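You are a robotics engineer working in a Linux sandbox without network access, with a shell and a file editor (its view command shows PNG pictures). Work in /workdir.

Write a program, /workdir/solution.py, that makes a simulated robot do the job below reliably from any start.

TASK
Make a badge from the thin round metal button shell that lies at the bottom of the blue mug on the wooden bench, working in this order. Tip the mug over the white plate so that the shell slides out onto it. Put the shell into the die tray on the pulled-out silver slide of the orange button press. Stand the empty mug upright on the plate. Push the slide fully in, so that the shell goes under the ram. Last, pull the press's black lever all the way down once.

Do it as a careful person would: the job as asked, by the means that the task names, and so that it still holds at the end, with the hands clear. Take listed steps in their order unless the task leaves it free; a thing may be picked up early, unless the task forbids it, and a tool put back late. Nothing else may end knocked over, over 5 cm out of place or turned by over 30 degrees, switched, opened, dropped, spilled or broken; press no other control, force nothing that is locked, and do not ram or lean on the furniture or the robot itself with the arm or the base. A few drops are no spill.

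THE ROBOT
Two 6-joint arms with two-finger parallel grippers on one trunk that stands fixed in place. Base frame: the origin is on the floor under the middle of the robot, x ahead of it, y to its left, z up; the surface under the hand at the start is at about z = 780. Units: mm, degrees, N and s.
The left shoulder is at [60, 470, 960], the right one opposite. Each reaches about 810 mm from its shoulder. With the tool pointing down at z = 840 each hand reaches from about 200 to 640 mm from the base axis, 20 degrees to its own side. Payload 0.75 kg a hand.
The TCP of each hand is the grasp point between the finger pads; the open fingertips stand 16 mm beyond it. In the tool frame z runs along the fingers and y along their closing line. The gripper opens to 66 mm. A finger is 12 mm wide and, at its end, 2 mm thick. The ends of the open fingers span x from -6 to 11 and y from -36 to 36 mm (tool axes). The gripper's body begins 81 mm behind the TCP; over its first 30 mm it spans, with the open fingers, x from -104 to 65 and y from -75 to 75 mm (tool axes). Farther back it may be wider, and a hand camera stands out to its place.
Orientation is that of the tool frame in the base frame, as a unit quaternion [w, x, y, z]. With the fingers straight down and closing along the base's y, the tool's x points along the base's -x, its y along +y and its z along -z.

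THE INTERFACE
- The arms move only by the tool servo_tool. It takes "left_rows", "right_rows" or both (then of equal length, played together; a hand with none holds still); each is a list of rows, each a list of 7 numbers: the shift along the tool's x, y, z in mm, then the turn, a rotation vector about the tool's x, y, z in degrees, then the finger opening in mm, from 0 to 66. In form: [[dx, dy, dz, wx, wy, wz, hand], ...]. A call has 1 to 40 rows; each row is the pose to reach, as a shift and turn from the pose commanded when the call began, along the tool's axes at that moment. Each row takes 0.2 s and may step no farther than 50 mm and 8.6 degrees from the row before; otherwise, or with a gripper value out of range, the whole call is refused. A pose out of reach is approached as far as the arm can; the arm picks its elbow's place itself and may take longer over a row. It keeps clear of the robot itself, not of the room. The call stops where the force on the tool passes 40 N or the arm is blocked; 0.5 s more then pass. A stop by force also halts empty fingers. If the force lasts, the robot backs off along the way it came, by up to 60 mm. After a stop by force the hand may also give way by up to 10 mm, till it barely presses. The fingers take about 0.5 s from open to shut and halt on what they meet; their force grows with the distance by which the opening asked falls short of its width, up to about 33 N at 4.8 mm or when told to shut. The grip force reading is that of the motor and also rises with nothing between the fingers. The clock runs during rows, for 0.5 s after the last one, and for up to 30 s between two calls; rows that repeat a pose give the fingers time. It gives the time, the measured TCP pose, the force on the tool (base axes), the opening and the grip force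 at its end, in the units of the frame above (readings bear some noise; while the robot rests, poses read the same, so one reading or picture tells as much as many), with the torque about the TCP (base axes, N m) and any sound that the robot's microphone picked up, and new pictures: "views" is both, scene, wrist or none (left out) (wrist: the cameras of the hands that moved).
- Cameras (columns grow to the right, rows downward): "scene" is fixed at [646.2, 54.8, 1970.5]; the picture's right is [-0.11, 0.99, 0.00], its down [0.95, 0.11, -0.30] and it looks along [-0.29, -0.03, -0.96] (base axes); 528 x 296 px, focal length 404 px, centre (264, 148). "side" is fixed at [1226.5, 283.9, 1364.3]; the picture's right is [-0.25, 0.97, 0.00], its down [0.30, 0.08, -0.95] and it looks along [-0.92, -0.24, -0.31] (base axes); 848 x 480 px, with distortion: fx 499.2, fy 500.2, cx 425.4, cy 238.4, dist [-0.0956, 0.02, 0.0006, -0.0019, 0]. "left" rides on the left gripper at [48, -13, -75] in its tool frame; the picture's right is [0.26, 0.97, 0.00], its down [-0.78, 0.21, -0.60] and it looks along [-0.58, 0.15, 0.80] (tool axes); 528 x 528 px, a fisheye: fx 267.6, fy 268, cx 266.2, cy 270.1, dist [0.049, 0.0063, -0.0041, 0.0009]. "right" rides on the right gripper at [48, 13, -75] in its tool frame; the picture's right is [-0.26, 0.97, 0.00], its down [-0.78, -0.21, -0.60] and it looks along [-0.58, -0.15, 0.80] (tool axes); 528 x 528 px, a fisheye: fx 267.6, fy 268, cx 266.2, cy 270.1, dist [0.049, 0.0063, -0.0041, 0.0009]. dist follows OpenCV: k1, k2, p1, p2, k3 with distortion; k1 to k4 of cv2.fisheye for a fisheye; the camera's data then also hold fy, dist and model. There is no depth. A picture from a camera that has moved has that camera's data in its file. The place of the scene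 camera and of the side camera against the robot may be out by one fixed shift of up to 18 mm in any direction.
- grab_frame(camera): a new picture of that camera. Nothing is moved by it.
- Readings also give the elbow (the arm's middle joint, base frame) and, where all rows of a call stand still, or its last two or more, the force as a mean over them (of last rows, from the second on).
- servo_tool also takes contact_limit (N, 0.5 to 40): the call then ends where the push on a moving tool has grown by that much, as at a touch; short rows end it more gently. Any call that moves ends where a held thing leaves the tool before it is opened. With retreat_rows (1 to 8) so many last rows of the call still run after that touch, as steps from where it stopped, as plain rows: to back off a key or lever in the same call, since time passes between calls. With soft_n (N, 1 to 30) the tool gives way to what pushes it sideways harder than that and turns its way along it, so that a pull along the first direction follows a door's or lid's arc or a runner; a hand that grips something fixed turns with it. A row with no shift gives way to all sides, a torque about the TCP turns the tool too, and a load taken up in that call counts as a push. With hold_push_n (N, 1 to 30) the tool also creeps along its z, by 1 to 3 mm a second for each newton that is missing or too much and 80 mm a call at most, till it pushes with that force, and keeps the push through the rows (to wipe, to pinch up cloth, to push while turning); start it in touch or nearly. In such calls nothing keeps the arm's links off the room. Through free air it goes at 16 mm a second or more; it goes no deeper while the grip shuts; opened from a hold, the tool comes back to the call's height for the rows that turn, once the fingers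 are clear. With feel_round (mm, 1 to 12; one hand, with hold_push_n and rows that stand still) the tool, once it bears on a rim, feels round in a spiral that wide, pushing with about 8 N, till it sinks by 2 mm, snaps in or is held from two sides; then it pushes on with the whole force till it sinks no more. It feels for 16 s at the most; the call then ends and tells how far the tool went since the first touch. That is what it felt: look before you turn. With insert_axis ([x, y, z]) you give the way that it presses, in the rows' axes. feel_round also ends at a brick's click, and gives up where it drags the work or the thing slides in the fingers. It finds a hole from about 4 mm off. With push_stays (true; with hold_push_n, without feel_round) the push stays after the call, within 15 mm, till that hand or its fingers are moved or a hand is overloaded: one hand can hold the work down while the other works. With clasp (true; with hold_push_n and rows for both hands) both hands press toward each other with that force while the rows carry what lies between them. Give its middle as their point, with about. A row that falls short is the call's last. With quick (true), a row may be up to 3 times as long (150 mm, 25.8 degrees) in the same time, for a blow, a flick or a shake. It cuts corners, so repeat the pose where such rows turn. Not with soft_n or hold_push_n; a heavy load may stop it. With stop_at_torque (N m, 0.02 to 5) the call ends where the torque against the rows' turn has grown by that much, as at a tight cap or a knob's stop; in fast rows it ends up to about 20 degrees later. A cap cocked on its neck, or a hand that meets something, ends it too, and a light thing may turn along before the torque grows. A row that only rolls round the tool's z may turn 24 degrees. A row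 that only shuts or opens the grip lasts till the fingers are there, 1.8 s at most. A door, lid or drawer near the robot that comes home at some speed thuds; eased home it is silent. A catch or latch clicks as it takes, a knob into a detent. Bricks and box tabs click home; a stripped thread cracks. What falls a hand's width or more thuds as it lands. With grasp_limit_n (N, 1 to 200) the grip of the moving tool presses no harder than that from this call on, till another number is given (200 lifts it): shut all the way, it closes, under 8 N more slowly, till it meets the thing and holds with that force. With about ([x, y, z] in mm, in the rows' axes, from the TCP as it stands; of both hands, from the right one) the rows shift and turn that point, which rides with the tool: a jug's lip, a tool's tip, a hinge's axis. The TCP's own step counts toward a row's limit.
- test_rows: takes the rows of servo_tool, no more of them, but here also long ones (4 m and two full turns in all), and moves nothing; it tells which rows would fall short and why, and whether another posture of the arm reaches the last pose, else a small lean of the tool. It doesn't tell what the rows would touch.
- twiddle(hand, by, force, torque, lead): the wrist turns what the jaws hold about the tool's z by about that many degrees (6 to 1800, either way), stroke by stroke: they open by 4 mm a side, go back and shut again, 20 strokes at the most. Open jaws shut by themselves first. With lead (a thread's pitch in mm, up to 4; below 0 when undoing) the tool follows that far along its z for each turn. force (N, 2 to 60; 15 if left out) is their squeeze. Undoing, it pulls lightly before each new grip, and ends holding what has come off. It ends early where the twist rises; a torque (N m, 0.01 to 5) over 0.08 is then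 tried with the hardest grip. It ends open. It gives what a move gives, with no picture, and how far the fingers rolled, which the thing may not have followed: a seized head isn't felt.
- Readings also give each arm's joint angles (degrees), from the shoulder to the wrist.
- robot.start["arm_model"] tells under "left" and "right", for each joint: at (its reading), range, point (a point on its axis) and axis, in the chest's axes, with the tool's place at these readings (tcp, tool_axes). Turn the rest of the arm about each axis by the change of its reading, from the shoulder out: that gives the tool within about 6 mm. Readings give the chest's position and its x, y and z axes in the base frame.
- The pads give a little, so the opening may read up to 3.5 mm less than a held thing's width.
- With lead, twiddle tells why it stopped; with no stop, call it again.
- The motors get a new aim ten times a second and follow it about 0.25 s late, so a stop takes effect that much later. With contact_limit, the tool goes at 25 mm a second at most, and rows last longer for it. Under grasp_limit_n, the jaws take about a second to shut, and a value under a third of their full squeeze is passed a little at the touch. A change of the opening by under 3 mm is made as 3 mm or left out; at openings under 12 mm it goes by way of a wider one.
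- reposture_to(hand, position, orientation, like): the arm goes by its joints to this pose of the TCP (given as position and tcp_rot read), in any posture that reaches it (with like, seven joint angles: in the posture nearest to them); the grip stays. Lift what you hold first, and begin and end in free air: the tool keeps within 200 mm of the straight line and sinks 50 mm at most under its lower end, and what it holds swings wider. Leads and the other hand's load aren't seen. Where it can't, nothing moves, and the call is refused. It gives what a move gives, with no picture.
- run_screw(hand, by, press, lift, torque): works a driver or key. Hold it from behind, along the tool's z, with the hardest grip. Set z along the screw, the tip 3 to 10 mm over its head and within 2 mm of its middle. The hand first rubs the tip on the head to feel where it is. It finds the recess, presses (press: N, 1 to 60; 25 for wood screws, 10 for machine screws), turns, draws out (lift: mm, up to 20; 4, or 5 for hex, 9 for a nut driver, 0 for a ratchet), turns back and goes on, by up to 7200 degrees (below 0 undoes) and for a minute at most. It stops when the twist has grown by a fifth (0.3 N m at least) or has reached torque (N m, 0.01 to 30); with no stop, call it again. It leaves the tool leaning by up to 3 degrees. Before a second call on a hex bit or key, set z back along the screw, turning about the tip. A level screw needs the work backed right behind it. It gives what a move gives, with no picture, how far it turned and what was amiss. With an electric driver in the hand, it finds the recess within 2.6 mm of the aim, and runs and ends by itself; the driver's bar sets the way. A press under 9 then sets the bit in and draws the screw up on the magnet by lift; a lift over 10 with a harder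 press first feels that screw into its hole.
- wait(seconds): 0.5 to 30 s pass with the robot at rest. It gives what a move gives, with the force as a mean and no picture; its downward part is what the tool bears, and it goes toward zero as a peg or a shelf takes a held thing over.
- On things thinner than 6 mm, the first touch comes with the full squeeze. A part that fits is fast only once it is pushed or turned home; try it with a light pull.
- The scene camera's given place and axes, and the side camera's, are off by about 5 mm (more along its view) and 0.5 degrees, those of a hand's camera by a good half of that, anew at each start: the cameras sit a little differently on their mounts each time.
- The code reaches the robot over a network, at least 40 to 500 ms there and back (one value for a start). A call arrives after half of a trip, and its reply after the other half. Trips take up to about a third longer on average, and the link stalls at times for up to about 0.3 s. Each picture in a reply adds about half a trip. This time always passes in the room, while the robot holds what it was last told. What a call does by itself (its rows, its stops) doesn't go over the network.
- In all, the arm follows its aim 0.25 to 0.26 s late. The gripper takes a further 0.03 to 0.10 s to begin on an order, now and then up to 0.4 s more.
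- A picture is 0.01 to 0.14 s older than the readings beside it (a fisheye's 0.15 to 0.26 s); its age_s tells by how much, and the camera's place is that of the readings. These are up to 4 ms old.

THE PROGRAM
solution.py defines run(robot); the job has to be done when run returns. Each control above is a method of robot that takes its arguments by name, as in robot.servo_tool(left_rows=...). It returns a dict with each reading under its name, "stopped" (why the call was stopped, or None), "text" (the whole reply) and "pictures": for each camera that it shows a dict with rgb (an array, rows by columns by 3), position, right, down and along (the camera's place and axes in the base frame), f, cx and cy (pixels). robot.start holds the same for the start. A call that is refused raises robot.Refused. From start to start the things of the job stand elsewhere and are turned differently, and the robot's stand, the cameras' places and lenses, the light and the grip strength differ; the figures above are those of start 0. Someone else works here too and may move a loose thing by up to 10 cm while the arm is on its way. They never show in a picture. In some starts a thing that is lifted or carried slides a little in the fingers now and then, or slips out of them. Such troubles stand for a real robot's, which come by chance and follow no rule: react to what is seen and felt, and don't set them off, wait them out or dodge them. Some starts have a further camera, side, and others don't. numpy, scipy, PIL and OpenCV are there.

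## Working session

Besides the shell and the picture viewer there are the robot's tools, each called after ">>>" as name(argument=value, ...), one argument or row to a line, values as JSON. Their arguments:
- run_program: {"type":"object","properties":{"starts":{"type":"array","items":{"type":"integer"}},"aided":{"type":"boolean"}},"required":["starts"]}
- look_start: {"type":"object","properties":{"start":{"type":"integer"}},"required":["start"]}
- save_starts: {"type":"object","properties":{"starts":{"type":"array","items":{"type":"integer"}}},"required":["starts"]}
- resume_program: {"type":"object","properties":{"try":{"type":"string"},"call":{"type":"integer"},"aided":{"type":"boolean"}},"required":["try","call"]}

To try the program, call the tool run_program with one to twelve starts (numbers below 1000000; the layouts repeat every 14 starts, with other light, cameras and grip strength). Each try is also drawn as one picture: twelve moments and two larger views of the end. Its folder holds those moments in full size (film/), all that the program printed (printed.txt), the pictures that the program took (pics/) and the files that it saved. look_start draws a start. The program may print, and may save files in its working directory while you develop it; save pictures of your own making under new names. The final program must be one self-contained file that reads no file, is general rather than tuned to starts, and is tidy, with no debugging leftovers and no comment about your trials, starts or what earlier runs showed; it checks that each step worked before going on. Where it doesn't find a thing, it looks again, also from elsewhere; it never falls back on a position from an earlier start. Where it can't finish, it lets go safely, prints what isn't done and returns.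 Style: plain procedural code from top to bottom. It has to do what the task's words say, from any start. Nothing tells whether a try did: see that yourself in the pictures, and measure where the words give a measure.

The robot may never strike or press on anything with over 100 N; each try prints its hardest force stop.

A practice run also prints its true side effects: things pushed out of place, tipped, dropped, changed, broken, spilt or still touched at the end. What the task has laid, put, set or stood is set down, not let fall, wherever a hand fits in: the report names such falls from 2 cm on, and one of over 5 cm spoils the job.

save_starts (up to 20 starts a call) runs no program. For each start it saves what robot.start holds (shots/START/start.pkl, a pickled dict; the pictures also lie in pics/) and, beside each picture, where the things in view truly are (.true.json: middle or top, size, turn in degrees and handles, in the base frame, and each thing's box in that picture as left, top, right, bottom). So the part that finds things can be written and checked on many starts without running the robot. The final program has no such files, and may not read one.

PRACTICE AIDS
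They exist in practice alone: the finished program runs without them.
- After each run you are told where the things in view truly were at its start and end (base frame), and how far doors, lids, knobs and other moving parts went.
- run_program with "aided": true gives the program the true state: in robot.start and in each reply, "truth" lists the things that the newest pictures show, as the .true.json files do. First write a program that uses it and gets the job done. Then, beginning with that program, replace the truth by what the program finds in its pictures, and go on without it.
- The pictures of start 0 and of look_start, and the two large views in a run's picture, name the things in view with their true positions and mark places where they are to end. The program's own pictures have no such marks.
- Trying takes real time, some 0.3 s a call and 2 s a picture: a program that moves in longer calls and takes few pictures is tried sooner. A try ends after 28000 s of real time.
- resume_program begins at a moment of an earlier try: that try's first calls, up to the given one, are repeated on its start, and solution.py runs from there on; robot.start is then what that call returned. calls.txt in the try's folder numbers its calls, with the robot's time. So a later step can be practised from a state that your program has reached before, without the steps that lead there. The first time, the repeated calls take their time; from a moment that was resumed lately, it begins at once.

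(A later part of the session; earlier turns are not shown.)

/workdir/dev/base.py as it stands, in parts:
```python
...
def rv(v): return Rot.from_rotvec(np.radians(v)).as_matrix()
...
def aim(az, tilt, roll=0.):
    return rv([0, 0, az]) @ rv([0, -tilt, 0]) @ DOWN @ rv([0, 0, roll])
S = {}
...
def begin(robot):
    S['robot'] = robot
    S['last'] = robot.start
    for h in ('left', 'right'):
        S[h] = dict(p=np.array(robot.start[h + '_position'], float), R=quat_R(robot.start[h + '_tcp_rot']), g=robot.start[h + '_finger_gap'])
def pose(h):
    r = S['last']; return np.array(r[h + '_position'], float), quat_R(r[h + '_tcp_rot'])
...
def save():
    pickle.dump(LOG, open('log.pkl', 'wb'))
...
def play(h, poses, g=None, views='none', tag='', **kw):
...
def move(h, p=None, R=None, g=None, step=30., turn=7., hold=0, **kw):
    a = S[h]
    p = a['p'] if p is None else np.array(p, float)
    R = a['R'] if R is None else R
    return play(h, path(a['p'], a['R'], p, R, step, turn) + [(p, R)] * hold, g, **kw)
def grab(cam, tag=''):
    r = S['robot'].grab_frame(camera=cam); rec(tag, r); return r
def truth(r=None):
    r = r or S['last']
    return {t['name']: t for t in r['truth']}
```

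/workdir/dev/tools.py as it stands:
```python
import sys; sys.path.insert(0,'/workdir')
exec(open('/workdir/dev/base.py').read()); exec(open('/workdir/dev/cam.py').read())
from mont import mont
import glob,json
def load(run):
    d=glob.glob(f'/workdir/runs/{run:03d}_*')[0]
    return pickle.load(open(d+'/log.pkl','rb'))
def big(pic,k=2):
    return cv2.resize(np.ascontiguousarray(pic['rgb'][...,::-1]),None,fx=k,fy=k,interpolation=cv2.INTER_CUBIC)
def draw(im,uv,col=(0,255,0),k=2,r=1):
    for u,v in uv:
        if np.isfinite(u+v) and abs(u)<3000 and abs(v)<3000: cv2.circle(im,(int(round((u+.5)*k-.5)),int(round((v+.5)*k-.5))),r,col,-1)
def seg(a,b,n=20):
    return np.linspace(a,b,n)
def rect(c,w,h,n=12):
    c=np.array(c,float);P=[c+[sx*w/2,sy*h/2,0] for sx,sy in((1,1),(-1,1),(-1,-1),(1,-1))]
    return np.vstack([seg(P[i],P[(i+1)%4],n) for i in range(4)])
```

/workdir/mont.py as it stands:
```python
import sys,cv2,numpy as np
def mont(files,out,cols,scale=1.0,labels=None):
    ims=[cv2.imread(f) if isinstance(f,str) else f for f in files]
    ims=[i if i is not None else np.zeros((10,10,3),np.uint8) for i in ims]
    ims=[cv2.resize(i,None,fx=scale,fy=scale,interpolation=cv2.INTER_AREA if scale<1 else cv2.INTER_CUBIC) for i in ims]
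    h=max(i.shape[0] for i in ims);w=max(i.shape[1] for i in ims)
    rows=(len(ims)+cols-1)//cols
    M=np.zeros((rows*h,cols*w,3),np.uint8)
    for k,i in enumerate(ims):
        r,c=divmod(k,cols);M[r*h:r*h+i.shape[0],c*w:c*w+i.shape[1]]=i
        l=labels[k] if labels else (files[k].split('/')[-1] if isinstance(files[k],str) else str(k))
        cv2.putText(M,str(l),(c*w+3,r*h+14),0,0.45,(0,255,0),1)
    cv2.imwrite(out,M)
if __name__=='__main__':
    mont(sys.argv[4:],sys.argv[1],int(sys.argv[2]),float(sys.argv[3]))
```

View /workdir/m.png

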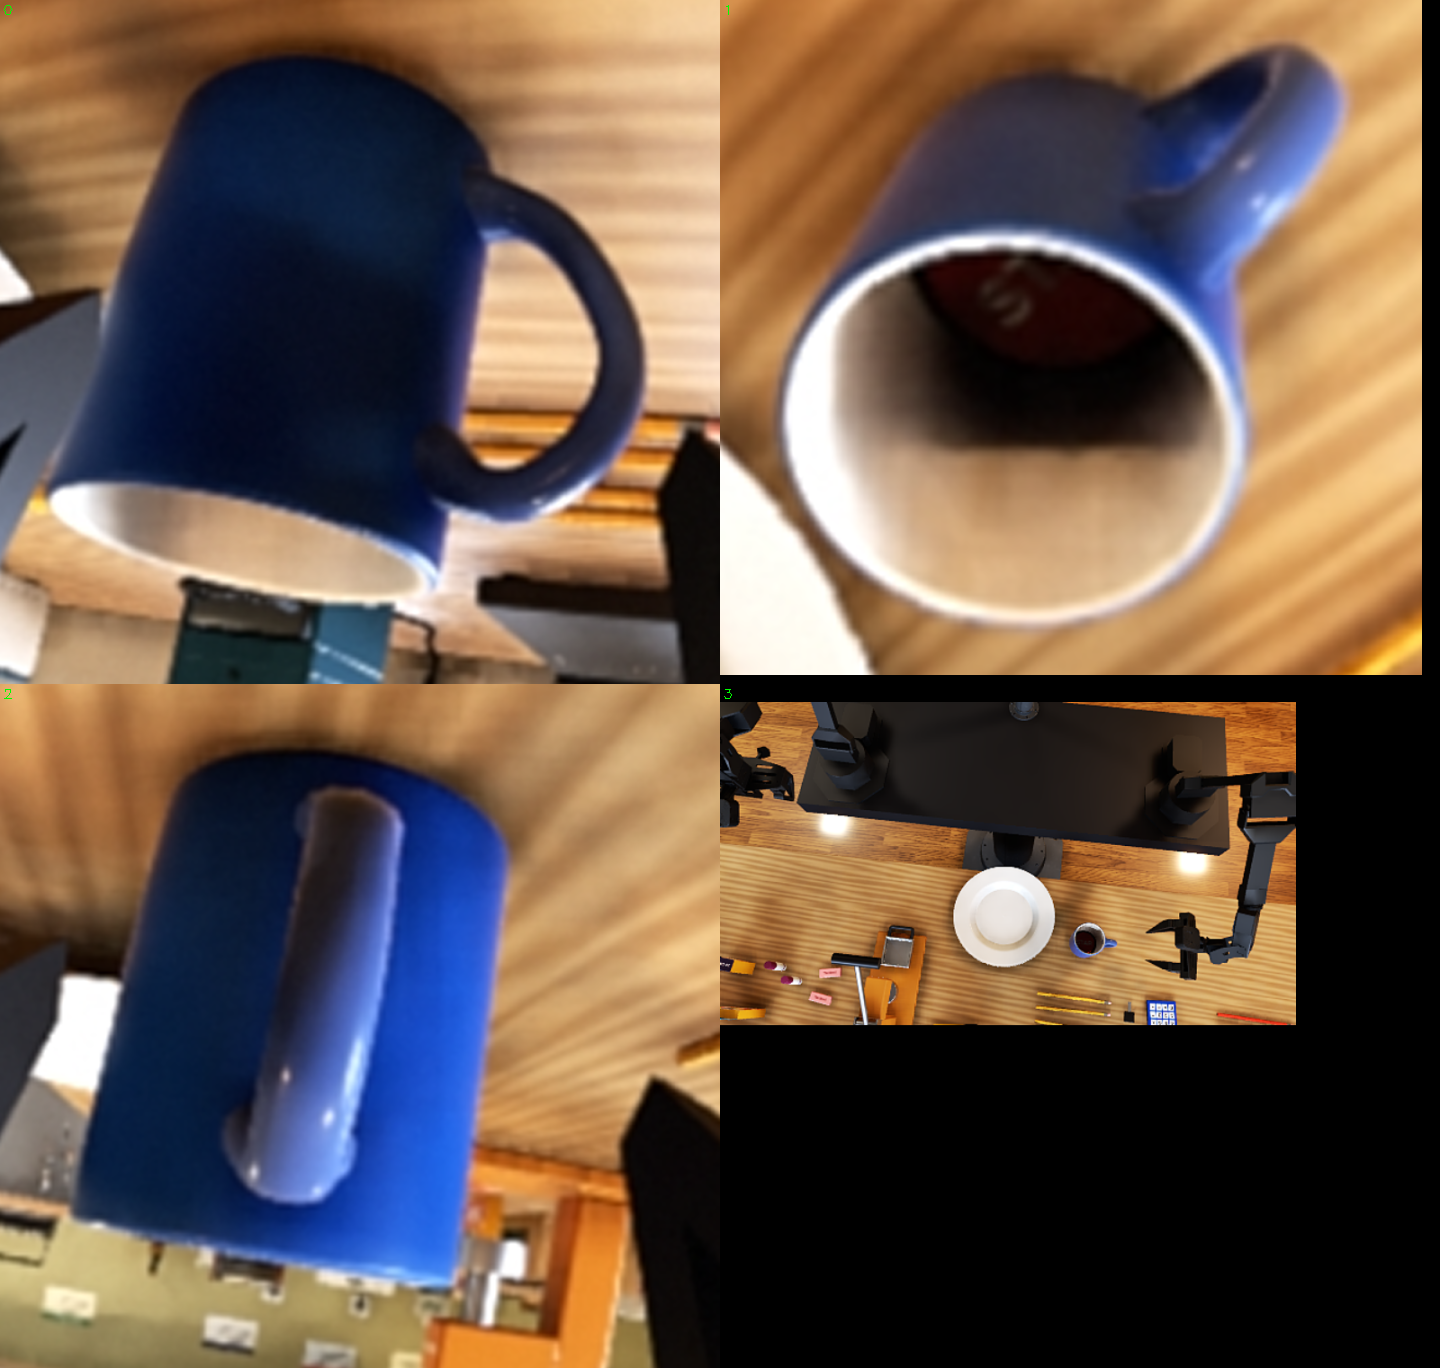

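View /workdir/runs/002_start0/film.png

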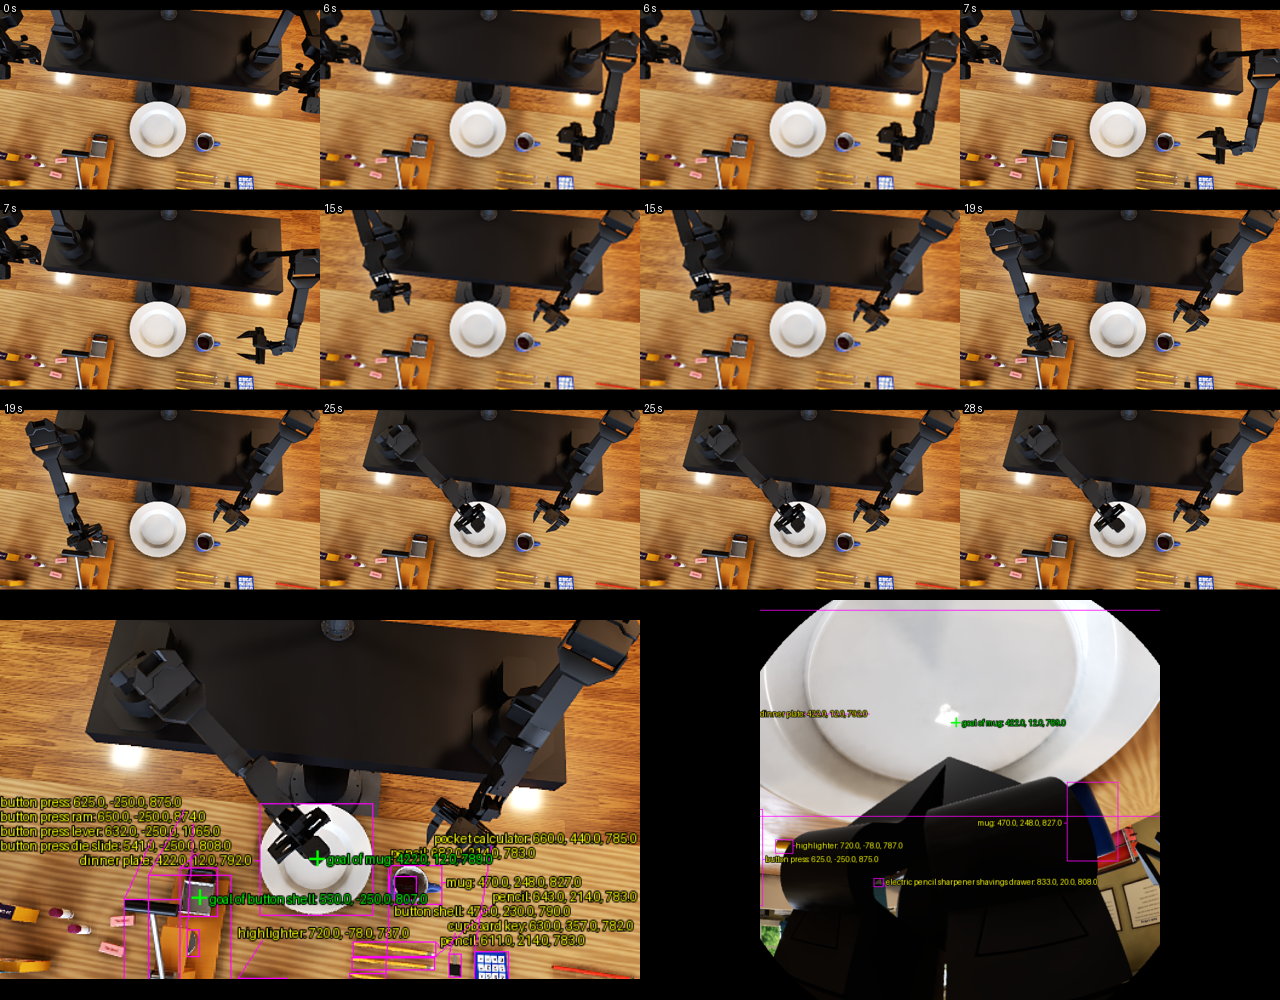

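```bash
cd /workdir/dev; cat > ik.py <<'E'
def joints(h, p, R, near=None):
    """nominal IK: q1,q2,q4,q5,q6,q7 (deg) and stretch"""
    s = 1 if h == 'left' else -1
    W = p - 200 * R[:, 2] - [60, 470 * s, 960]
    az = np.arctan2(W[1], W[0]); r = np.hypot(W[0], W[1]); d = np.linalg.norm(W)
    a, b = 305.9, 300.
    c = np.clip((a * a + d * d - b * b) / (2 * a * d), -1, 1)
    up = np.arctan2(W[2], r) + np.arccos(c)
    E = a * np.array([np.cos(up), np.sin(up)])
    fa = np.arctan2(W[2] - E[1], r - E[0])
    F = rv([0, 0, np.degrees(az)]) @ rv([0, -np.degrees(fa), 0])
    Q = F.T @ R
    z = Q[:, 2]
    q6 = np.degrees(np.arccos(z[0])); q5 = np.degrees(np.arctan2(z[1], -z[2]))
    B = rv([q5, 0, 0]) @ rv([0, q6, 0]) @ np.array([[0, 0, 1.], [0, 1, 0], [-1, 0, 0]])
    q7 = np.degrees(np.arctan2((B.T @ Q)[1, 0], (B.T @ Q)[0, 0]))
    return np.array([-s * np.degrees(az), 81.9 - 19.3 + 16.2 + 0.0 - np.degrees(up), np.degrees(up - fa) + 11.2, -s * q5, q6, -s * q7]).round(0), round(d)
E
cat > e2.py <<'E'
def show(r):
    T = truth(r)
    for n in ('mug', 'button shell'):
        if n in T: print('     ', n, T[n]['centre'], 'yaw', T[n]['yaw'], 'tilt', T[n]['tilt'], T[n].get('foot_top_z'), T[n].get('handles'))
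def run(robot):
    begin(robot)
    T = truth(robot.start)
    mug = np.array(T['button shell']['centre']); mug[2] = 780; pl = np.array(T['dinner plate']['centre'])
    P = 25
    R = aim(-90, 90 - P)
    grasp = mug + [0, 62, 52]
    move('left', grasp - 70 * R[:, 2] + [0, 0, 60], R, tag='pre')
    move('left', grasp - 50 * R[:, 2], R, views='wrist', hold=2, tag='pre2')
    e = pose('left')[0] - S['left']['p']
    move('left', grasp - e, R, step=10, views='wrist', hold=2, tag='at')
    r = move('left', g=0, views='wrist', hold=4, tag='shut'); show(r)
    p0, R0 = pose('left')
    axis = R0.T @ [0, 0, 1.]; base = R0.T @ (mug - p0)
    r = move('left', S['left']['p'] + [0, 0, 50], step=8, views='wrist', hold=2, tag='lift'); show(r)
    move('right', [pl[0] - 110, pl[1] - 150, 900], aim(50, 40), tag='watch')
    az = -50
    def mugpose(roll, q, lip, low):
        R = aim(az, 90 - q, roll)
        m = R @ axis
        u = np.array([0, 0, -1.]) + m * m[2]; u /= np.linalg.norm(u) + 1e-9
        top = R @ base + 95 * m
        p = np.array([lip[0], lip[1], 0.]) - top - 39 * u * min(1, abs(roll) / 60)
        p[2] = low - min((top + 39 * u)[2], (R @ base + 39 * u)[2])
        return p, R, np.degrees(np.arcsin(m[2]))
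    SG = 1
    lip = pl[:2] + [15, 25]
    p, R, el = mugpose(0, P, lip, 840)
    r = move('left', p, R, step=15, turn=4, views='wrist', hold=2, tag='over'); show(r)
    last = 0
    for roll, low in ((60, 835), (90, 830), (105, 825), (115, 818), (125, 810), (135, 808), (145, 808), (160, 808), (172, 808)):
        poses = [mugpose(SG * x, P, lip, low)[:2] for x in np.linspace(last, roll, int((roll - last) / 3) + 1)[1:]]
        last = roll
        print('elev', mugpose(SG * roll, P, lip, low)[2])
        r = play('left', poses + poses[-1:] * 2, views='wrist', tag=f'roll{roll}'); show(r)
        show(grab('right', f'w{roll}'))
    r = move('left', S['left']['p'] + [0, 0, 50], step=8, views='both', hold=2, tag='up'); show(r)
    save()
E
python3 - <<'E'
from tools import *
exec(open('ik.py').read())
print(joints('left',np.array([470,335,860.]),aim(-90,50)), [-2.6, 27.8, 0.0, 105.3, 57.1, 65.0, -127.2])
print(joints('right',np.array([545,-255,860.]),aim(35,30)), [21.5, 25.8, 0.0, 98.8, 14.1, 27.3, -24.6])
print(joints('left',np.array([470,292,832.]),aim(-90,65)))
R0=aim(-90,65);axis=R0.T@[0,0,1.];base=R0.T@[0,-62,-52.]
for az in (-50,-80):
  for roll in (0,60,-60,120,-120,170,-170):
    R=aim(az,65,roll);m=R@axis;p=np.array([422,12,850.])-R@base-95*m
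    print(az,roll,m.round(2),p.round(),joints('left',p,R))
E
```

```text
(array([  -3.,   28.,  106.,   58.,   65., -127.]), 411) [-2.6, 27.8, 0.0, 105.3, 57.1, 65.0, -127.2]
(array([ 21.,  26.,  98.,  15.,  27., -25.]), 439) [21.5, 25.8, 0.0, 98.8, 14.1, 27.3, -24.6]
(array([  -0.,   38.,  105.,   74.,   70., -141.]), 412)
-50 0 [-0.  0.  1.] [382.  59. 807.] (array([  53.,   36.,  121., -176.,   42.,  178.]), 348)
-50 60 [-0.72 -0.36  0.59] [434.  85. 837.] (array([ 44.,  32., 119., 170.,  36., 125.]), 358)
-50 -60 [0.48 0.65 0.59] [348.  13. 837.] (array([  62.,   33.,  117., -162.,   36., -130.]), 364)
-50 120 [-0.97 -0.06 -0.23] [452.  64. 896.] (array([ 44.,  26., 113., 167.,  24.,  70.]), 384)
-50 -120 [ 0.23  0.94 -0.23] [365.  -8. 896.] (array([  61.,   26.,  111., -155.,   24.,  -78.]), 389)
-50 170 [-0.61  0.48 -0.63] [426.  25. 924.] (array([  51.,   23.,  109., -177.,   18.,    8.]), 398)
-50 -170 [-0.37  0.68 -0.63] [409.  10. 924.] (array([  54.,   24.,  109., -168.,   18.,  -20.]), 399)
-80 0 [ 0. -0.  1.] [411.  73. 807.] (array([  34.,   40.,  110.,  118.,   47., -151.]), 393)
-80 60 [-0.81  0.05  0.59] [469.  69. 837.] (array([ 30.,  41.,  98., 104.,  45., 165.]), 440)
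-80 -60 [0.74 0.32 0.59] [358.  50. 837.] (array([ 42.,  32., 118., 127.,  44., -94.]), 362)
-80 120 [-0.87  0.43 -0.23] [474.  42. 896.] (array([ 33.,  36.,  93.,  95.,  42., 119.]), 457)
-80 -120 [ 0.67  0.7  -0.23] [363.  23. 896.] (array([ 45.,  26., 113., 118.,  36., -20.]), 383)
-80 170 [-0.29  0.72 -0.63] [432.  21. 924.] (array([38., 29., 99., 98., 37., 70.]), 437)
-80 -170 [ 0.02  0.78 -0.63] [410.  17. 924.] (array([ 41.,  27., 103., 102.,  36.,  46.]), 423)
```

```bash
cd /workdir/dev; sed -i 's/az = -50/az = -85/; s/SG = 1/SG = -1/; s/lip = pl\[:2\] + \[15, 25\]/lip = pl[:2] + [-22, -22]/; s/\[pl\[0\] - 110, pl\[1\] - 150, 900\], aim(50, 40)/[pl[0] + 20, pl[1] - 190, 900], aim(85, 35)/' e2.py; cat base.py e2.py > ../solution.py
```

```text
(no output)
```

>>> run_program(
  starts=[0],
  aided=true,
)

```text
start 0: the program ran to its end; ended at 49 s after 26 calls; force stops 0; side effects: mug tipped; dinner plate was pushed out of place; mug is still touched; picture: runs/003_start0/film.png
truly, at the start (base frame, mm): mug middle [470.0, 248.0, 827.0], turned 90.0 degrees; dinner plate middle [422.0, 12.0, 792.0], turned -3.0 degrees; button shell middle [470.0, 230.0, 790.0], turned 90.0 degrees; button press die slide inside top [550.0, -250.0, 807.0], turned -90.0 degrees; button press die slide middle [541.0, -250.0, 808.0], slid to 100.0 (shut 0.0, open 100.0); button press lever middle [632.0, -250.0, 1065.0], turned to -0.0 degrees (shut 0.0, open 48.0)
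truly, at the end (base frame, mm): mug middle [388.0, -15.0, 905.0], turned 87.0 degrees; dinner plate middle [385.0, -161.0, 792.0], turned 3.0 degrees; button shell middle [448.0, 11.0, 784.0], turned 24.0 degrees; button press die slide inside top [550.0, -250.0, 807.0], turned -90.0 degrees; button press die slide middle [541.0, -250.0, 808.0], slid to 100.0 (shut 0.0, open 100.0); button press lever middle [632.0, -250.0, 1065.0], turned to -0.0 degrees (shut 0.0, open 48.0); button press ram middle [650.0, -250.0, 874.0], slid to 0.0 (shut 0.0, open 35.0); button press middle [625.0, -250.0, 875.0], turned -90.0 degrees; highlighter middle [720.0, -78.0, 787.0], turned 96.0 degrees; block eraser middle [620.0, -420.0, 785.0], turned 100.0 degrees; pencil middle [611.0, 214.0, 783.0], turned -52.0 degrees; pencil middle [643.0, 214.0, 783.0], turned 89.0 degrees; block eraser middle [685.0, -430.0, 785.0], turned 82.0 degrees; pencil middle [682.0, 214.0, 783.0], turned 95.0 degrees; glue stick middle [650.0, -500.0, 818.0], turned 90.0 degrees; pencil middle [713.0, 214.0, 783.0], turned 82.0 degrees
truly, parts that move: button press die slide slides from 0 (shut) to 100 (open) mm: 100 at the start, 100 to 100 on the way, 100 at the end; button press lever turns from 0 (shut) to 48 (open) degrees: -0 at the start, -0 to -0 on the way, -0 at the end; button press ram slides from 0 (shut) to 35 (open) mm: 0 at the start, 0 to 0 on the way, 0 at the end
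one
elev -23.741372778373332
[roll135] t=38.5 left cmd [361.9  12.  902.6] err [-2.   3.1 -6.5] rot [ 1.2 -0.2 -0.1] F [-10.6, 8.8, 2.3] gap 10.9 gf 32.9 q [44.2, 26.9, 0.0, 109.3, 107.5, 37.9, 2.0] stop None
      mug [356.0, -28.0, 873.0] yaw 86.0 tilt 133 [792.0, 954.0] [[364.0, 22.0, 893.0]]
      button shell [393.0, -32.0, 808.0] yaw 72.0 tilt 172 [801.0, 816.0] None
      mug [356.0, -28.0, 873.0] yaw 86.0 tilt 133 [792.0, 955.0] [[364.0, 22.0, 893.0]]
      button shell [393.0, -32.0, 808.0] yaw 72.0 tilt 172 [800.0, 816.0] None
elev -29.59298736725813
[roll145] t=40.7 left cmd [371.2  13.9 907.5] err [-1.9  2.9 -8. ] rot [ 1.5 -0.5 -0.2] F [-9.0, 8.6, 1.8] gap 10.9 gf 32.7 q [43.1, 27.1, 0.0, 107.8, 104.8, 38.1, 14.2] stop None
      mug [366.0, -27.0, 877.0] yaw 87.0 tilt 140 [797.0, 958.0] [[372.0, 24.0, 896.0]]
      button shell [396.0, -31.0, 809.0] yaw 72.0 tilt 178 [804.0, 813.0] None
      mug [366.0, -27.0, 877.0] yaw 87.0 tilt 140 [797.0, 958.0] [[372.0, 24.0, 896.0]]
      button shell [396.0, -30.0, 809.0] yaw 72.0 tilt 178 [804.0, 813.0] None
elev -36.26868510744297
[roll160] t=43.1 left cmd [383.7  17.5 912.3] err [-1.7  3.5 -7.9] rot [ 1.5  0.  -0.2] F [-10.9, 7.6, 3.6] gap 10.9 gf 33.2 q [41.4, 27.4, 0.0, 105.9, 100.9, 39.0, 32.9] stop None
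      mug [381.0, -18.0, 877.0] yaw 90.0 tilt 142 [798.0, 956.0] [[383.0, 31.0, 902.0]]
      button shell [448.0, 11.0, 784.0] yaw 24.0 tilt 180 [780.0, 787.0] None
      mug [381.0, -18.0, 877.0] yaw 90.0 tilt 142 [798.0, 956.0] [[383.0, 31.0, 902.0]]
      button shell [448.0, 11.0, 784.0] yaw 24.0 tilt 180 [780.0, 787.0] None
elev -39.204630216346494
[roll172] t=45.4 left cmd [392.3  19.8 914. ] err [-1.3  3.1 -6.6] rot [ 1.4 -0.3 -0.1] F [-12.6, 8.5, 1.9] gap 10.9 gf 32.9 q [40.4, 27.8, 0.0, 104.6, 99.3, 39.6, 46.1] stop None
      mug [389.0, -16.0, 881.0] yaw 88.0 tilt 145 [808.0, 954.0] [[391.0, 33.0, 905.0]]
      button shell [448.0, 11.0, 784.0] yaw 24.0 tilt 180 [780.0, 787.0] None
      mug [389.0, -16.0, 881.0] yaw 88.0 tilt 145 [808.0, 954.0] [[391.0, 33.0, 905.0]]
      button shell [448.0, 11.0, 784.0] yaw 24.0 tilt 180 [780.0, 787.0] None
[up] t=48.3 left cmd [392.3  19.8 964. ] err [ -2.    3.3 -32.5] rot [ 2.8  1.9 -0.3] F [1.8, -0.6, -13.8] gap 10.9 gf 33.1 q [40.4, 24.7, 0.0, 102.7, 90.2, 39.2, 57.9] stop None
      mug [387.0, -15.0, 905.0] yaw 87.0 tilt 144 [832.0, 978.0] [[390.0, 33.0, 930.0]]
      button shell [448.0, 11.0, 784.0] yaw 24.0 tilt 180 [780.0, 787.0] None
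```

```bash
cd /workdir; head -48 runs/003_start0/printed.txt | awk 'NR<=12 || !seen[$0]++' | cut -c1-200; python3 mont.py m.png 5 0.7 $(ls runs/003_start0/pics/*_left.png runs/003_start0/pics/*_right.png | grep -v 000_ | sort | head -20)
```

```text
[pre] t=4.0 left cmd [470.  355.4 921.6] err [-1.3  1.4  0.8] rot [0.5 0.2 0.3] F [-13.3, -1.9, 2.3] gap 66.0 gf 0.1 q [-9.3, 26.1, 0.0, 104.4, 64.7, 80.2, -130.2] stop None
[pre2] t=5.8 left cmd [470.  337.3 853.1] err [2.4 1.5 4.3] rot [ 0.2 -0.6 -0. ] F [2.5, 1.7, 5.8] gap 66.0 gf 0.1 q [-6.8, 35.1, 0.0, 104.7, 68.4, 75.1, -139.1] stop None
[at] t=8.2 left cmd [467.6 290.5 827.7] err [2.7 1.8 3.4] rot [ 0.1 -0.5  0. ] F [1.2, 1.1, 4.3] gap 66.0 gf 0.0 q [-0.4, 38.3, 0.0, 105.6, 74.4, 70.0, -141.8] stop None
[shut] t=10.4 left cmd [467.6 290.5 827.7] err [2.3 1.9 2.9] rot [ 0.3 -0.3 -0. ] F [-0.3, 2.2, 6.6] gap 11.6 gf 32.7 q [-0.4, 38.4, 0.0, 105.6, 74.3, 70.0, -141.6] stop None
      mug [470.0, 248.0, 827.0] yaw 90.0 tilt 0 [780.0, 875.0] [[470.0, 301.0, 835.0]]
      button shell [470.0, 230.0, 791.0] yaw 90.0 tilt 0 [787.0, 794.0] None
[lift] t=13.0 left cmd [467.6 290.5 877.7] err [ -0.6   1.2 -16.5] rot [0.8 1.8 0. ] F [11.0, -1.3, -13.1] gap 11.2 gf 32.7 q [-0.2, 33.5, 0.0, 106.2, 72.0, 71.2, -135.1] stop None
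      mug [469.0, 248.0, 842.0] yaw 93.0 tilt 20 [777.0, 907.0] [[467.0, 295.0, 868.0]]
      button shell [469.0, 239.0, 799.0] yaw 93.0 tilt 20 [786.0, 813.0] None
[watch] t=16.6 right cmd [ 442. -178.  900.] err [-2.2 -4.7  0.1] rot [-0.6  0.3 -0.1] F [-10.9, -6.4, 2.2] gap 66.0 gf 0.1 q [25.3, 19.2, 0.0, 102.8, 41.6, 47.3, -85.6] stop None
[over] t=21.1 left cmd [394.2  51.9 890.6] err [ 2.5  6.7 -8.2] rot [1.4 0.1 0.2] F [-6.6, 10.0, 0.9] gap 11.2 gf 33.1 q [36.1, 28.6, 0.0, 109.5, 101.9, 43.4, -133.2] stop None
      mug [406.0, 20.0, 850.0] yaw 103.0 tilt 35 [777.0, 924.0] [[397.0, 59.0, 888.0]]
      button shell [408.0, 23.0, 807.0] yaw 104.0 tilt 35 [786.0, 827.0] None
elev 35.882449659780534
[roll60] t=26.3 left cmd [316.4  25.3 908.1] err [ -0.5   4.2 -24.9] rot [ 2.6  1.1 -0.1] F [6.8, -5.8, -14.4] gap 11.2 gf 33.1 q [47.5, 23.3, 0.0, 118.6, 115.5, 37.2, -80.0] stop None
      mug [316.0, -7.0, 848.0] yaw 93.0 tilt 70 [768.0, 928.0] [[321.0, 32.0, 886.0]]
      button shell [285.0, -12.0, 819.0] yaw 89.0 tilt 70 [781.0, 857.0] None
      button shell [284.0, -13.0, 819.0] yaw 89.0 tilt 70 [781.0, 857.0] None
elev 10.116728869298214
[roll90] t=29.8 left cmd [324.5  14.7 901.2] err [-1.5  3.9 -7.7] rot [ 1.5 -0.3 -0.3] F [-10.2, 9.0, 1.5] gap 11.2 gf 33.7 q [47.8, 23.6, 0.0, 116.1, 115.2, 36.9, -49.7] stop None
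      mug [319.0, -20.0, 862.0] yaw 86.0 tilt 95 [793.0, 932.0] [[329.0, 23.0, 893.0]]
      button shell [314.0, -34.0, 834.0] yaw 43.0 tilt 167 [822.0, 846.0] None
      mug [319.0, -21.0, 862.0] yaw 86.0 tilt 95 [793.0, 932.0] [[329.0, 23.0, 893.0]]
elev -2.0827463379709625
[roll105] t=32.3 left cmd [334.7  11.6 895.8] err [-1.5  1.8 -3.5] rot [ 0.9 -0.3 -0.2] F [-8.0, 9.1, 3.6] gap 10.9 gf 32.5 q [47.2, 25.3, 0.0, 113.8, 114.4, 37.3, -33.9] stop None
      mug [328.0, -28.0, 865.0] yaw 87.0 tilt 107 [789.0, 940.0] [[339.0, 19.0, 891.0]]
      button shell [321.0, -44.0, 839.0] yaw 52.0 tilt 156 [820.0, 858.0] None
elev -9.807224528991354
[roll115] t=34.4 left cmd [343.1  10.8 898.1] err [-1.7  2.5 -4. ] rot [ 1.  -0.2 -0.3] F [-9.4, 9.1, 2.6] gap 10.9 gf 33.2 q [46.2, 25.8, 0.0, 112.2, 111.7, 37.6, -21.7] stop None
      mug [337.0, -29.0, 869.0] yaw 86.0 tilt 115 [790.0, 947.0] [[347.0, 19.0, 892.0]]
      button shell [392.0, -33.0, 808.0] yaw 73.0 tilt 173 [801.0, 816.0] None
      button shell [392.0, -33.0, 808.0] yaw 72.0 tilt 172 [800.0, 817.0] None
elev -17.077899695480273
[roll125] t=36.5 left cmd [352.3  10.9 898.1] err [-1.   1.4 -2.9] rot [ 1.  -0.4 -0.3] F [-9.7, 9.4, 4.4] gap 10.9 gf 33.1 q [45.3, 26.5, 0.0, 110.4, 109.7, 37.8, -10.0] stop None
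      mug [346.0, -30.0, 871.0] yaw 86.0 tilt 124 [791.0, 952.0] [[356.0, 19.0, 892.0]]
      mug [347.0, -30.0, 871.0] yaw 86.0 tilt 124 [791.0, 952.0] [[356.0, 19.0, 892.0]]
elev -23.741372778373332
[roll135] t=38.5 left cmd [361.9  12.  902.6] err [-2.   3.1 -6.5] rot [ 1.2 -0.2 -0.1] F [-10.6, 8.8, 2.3] gap 10.9 gf 32.9 q [44.2, 26.9, 0.0, 109.3, 107.5, 37.9, 2.0] stop None
      mug [356.0, -28.0, 873.0] yaw 86.0 tilt 133 [792.0, 954.0] [[364.0, 22.0, 893.0]]
      button shell [393.0, -32.0, 808.0] yaw 72.0 tilt 172 [801.0, 816.0] None
      mug [356.0, -28.0, 873.0] yaw 86.0 tilt 133 [792.0, 955.0] [[364.0, 22.0, 893.0]]
```

View /workdir/m.png

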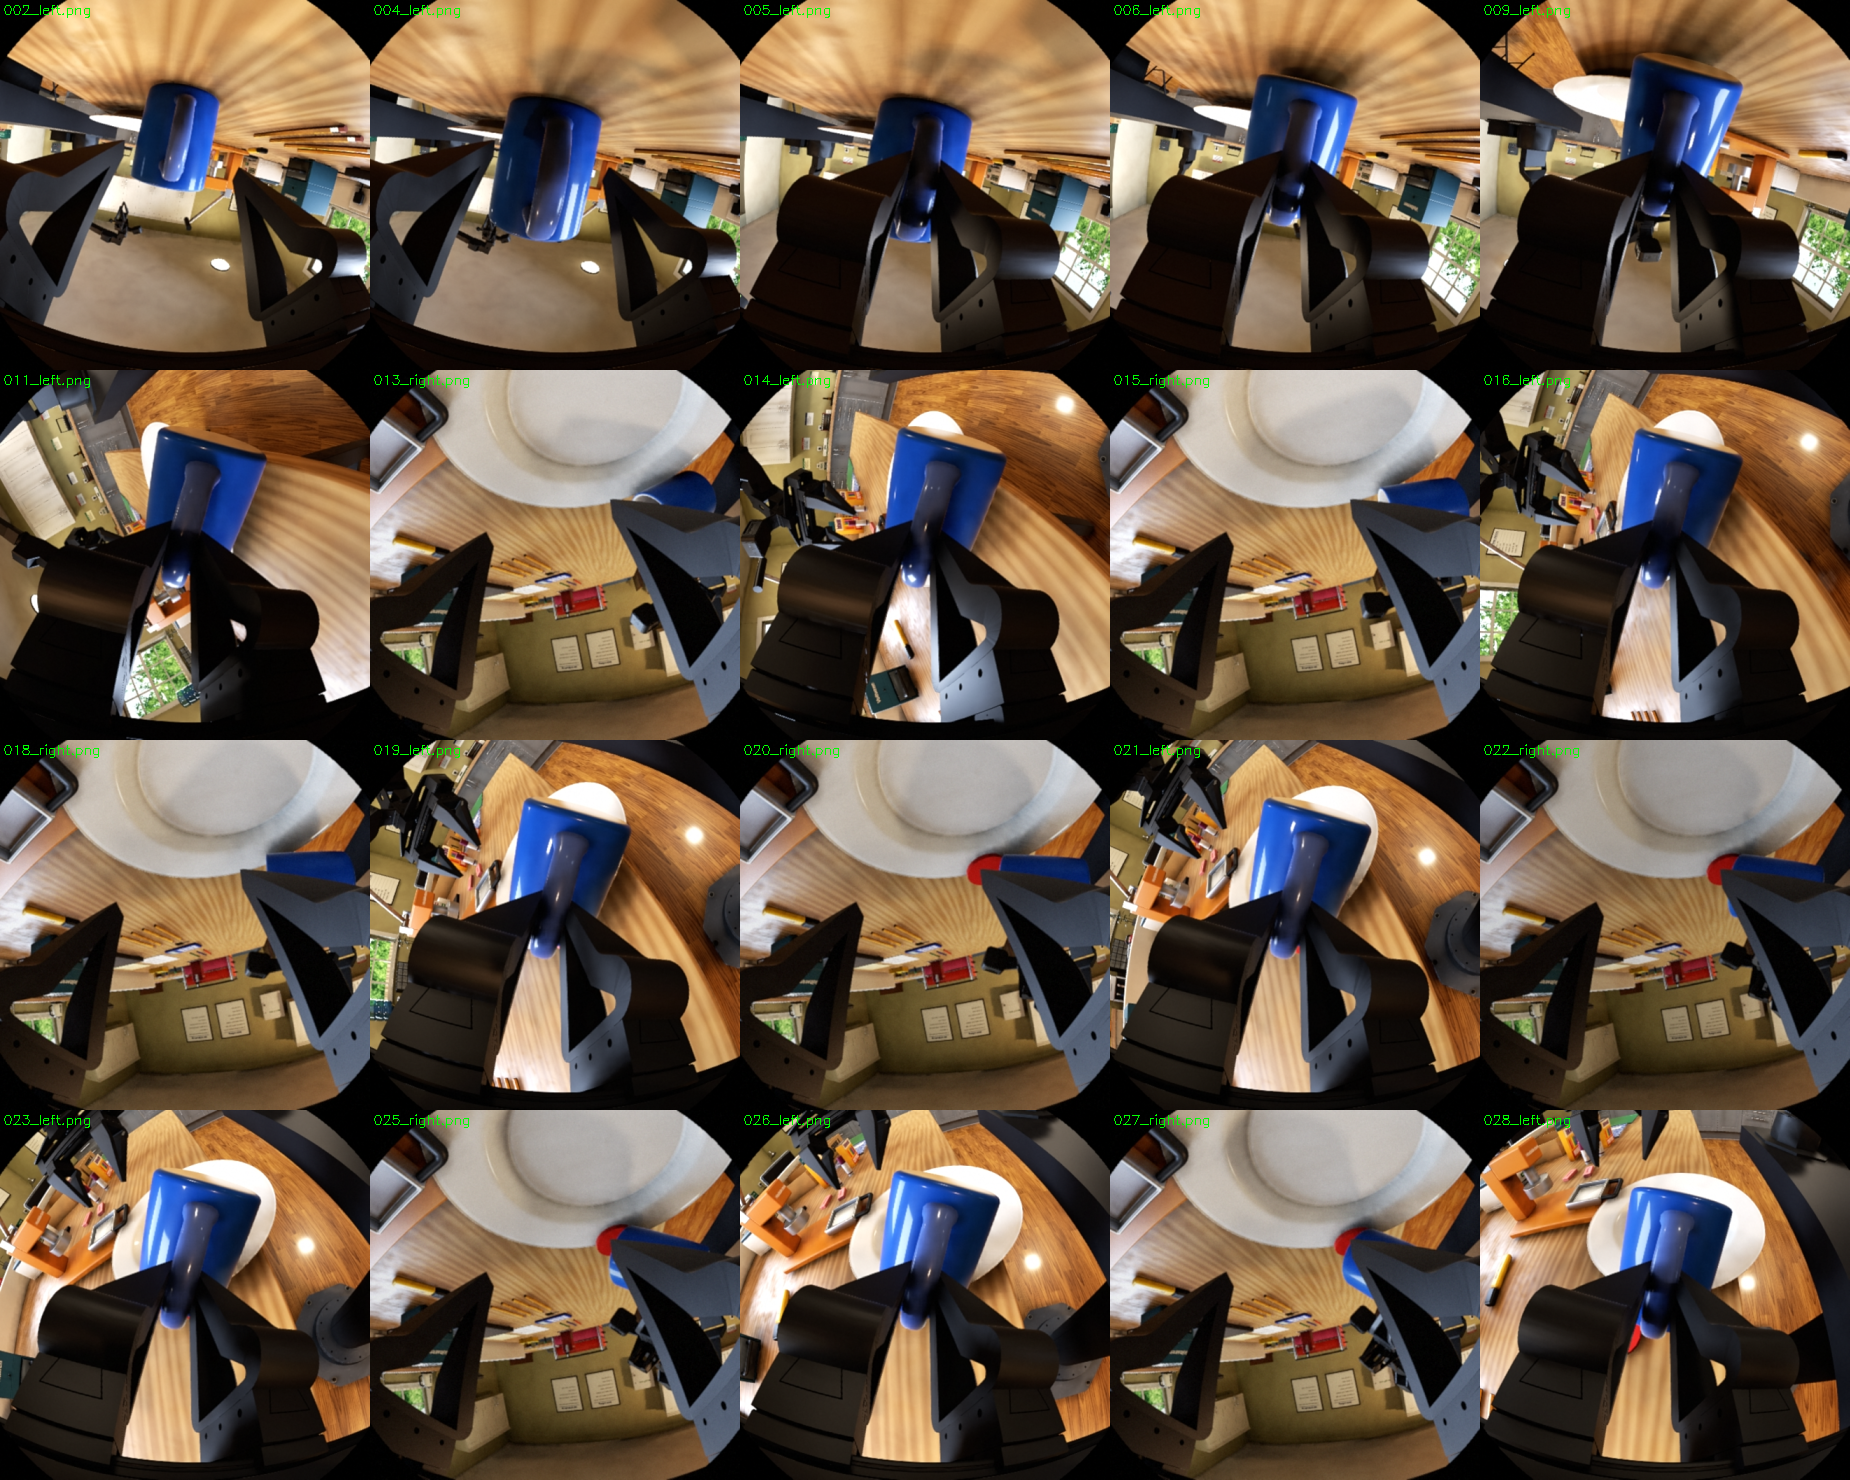

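```bash
cd /workdir/dev
cat > a3.py <<'E'
from tools import *
ims=[]
for s in range(8):
    d=pickle.load(open(f'/workdir/shots/{s}/start.pkl','rb'))
    ims.append(big(d['pictures']['right'],1))
mont(ims,'/workdir/m.png',4,0.9)
L=load(2)
D={t:r for t,r,c in L}
a=big(D['pl2']['pictures']['right'],3)[3*160:3*500]
cv2.imwrite('/workdir/m2.png',(255*(a/255.)**0.55).astype(np.uint8))
E
python3 a3.py
```

```text
(no output)
```

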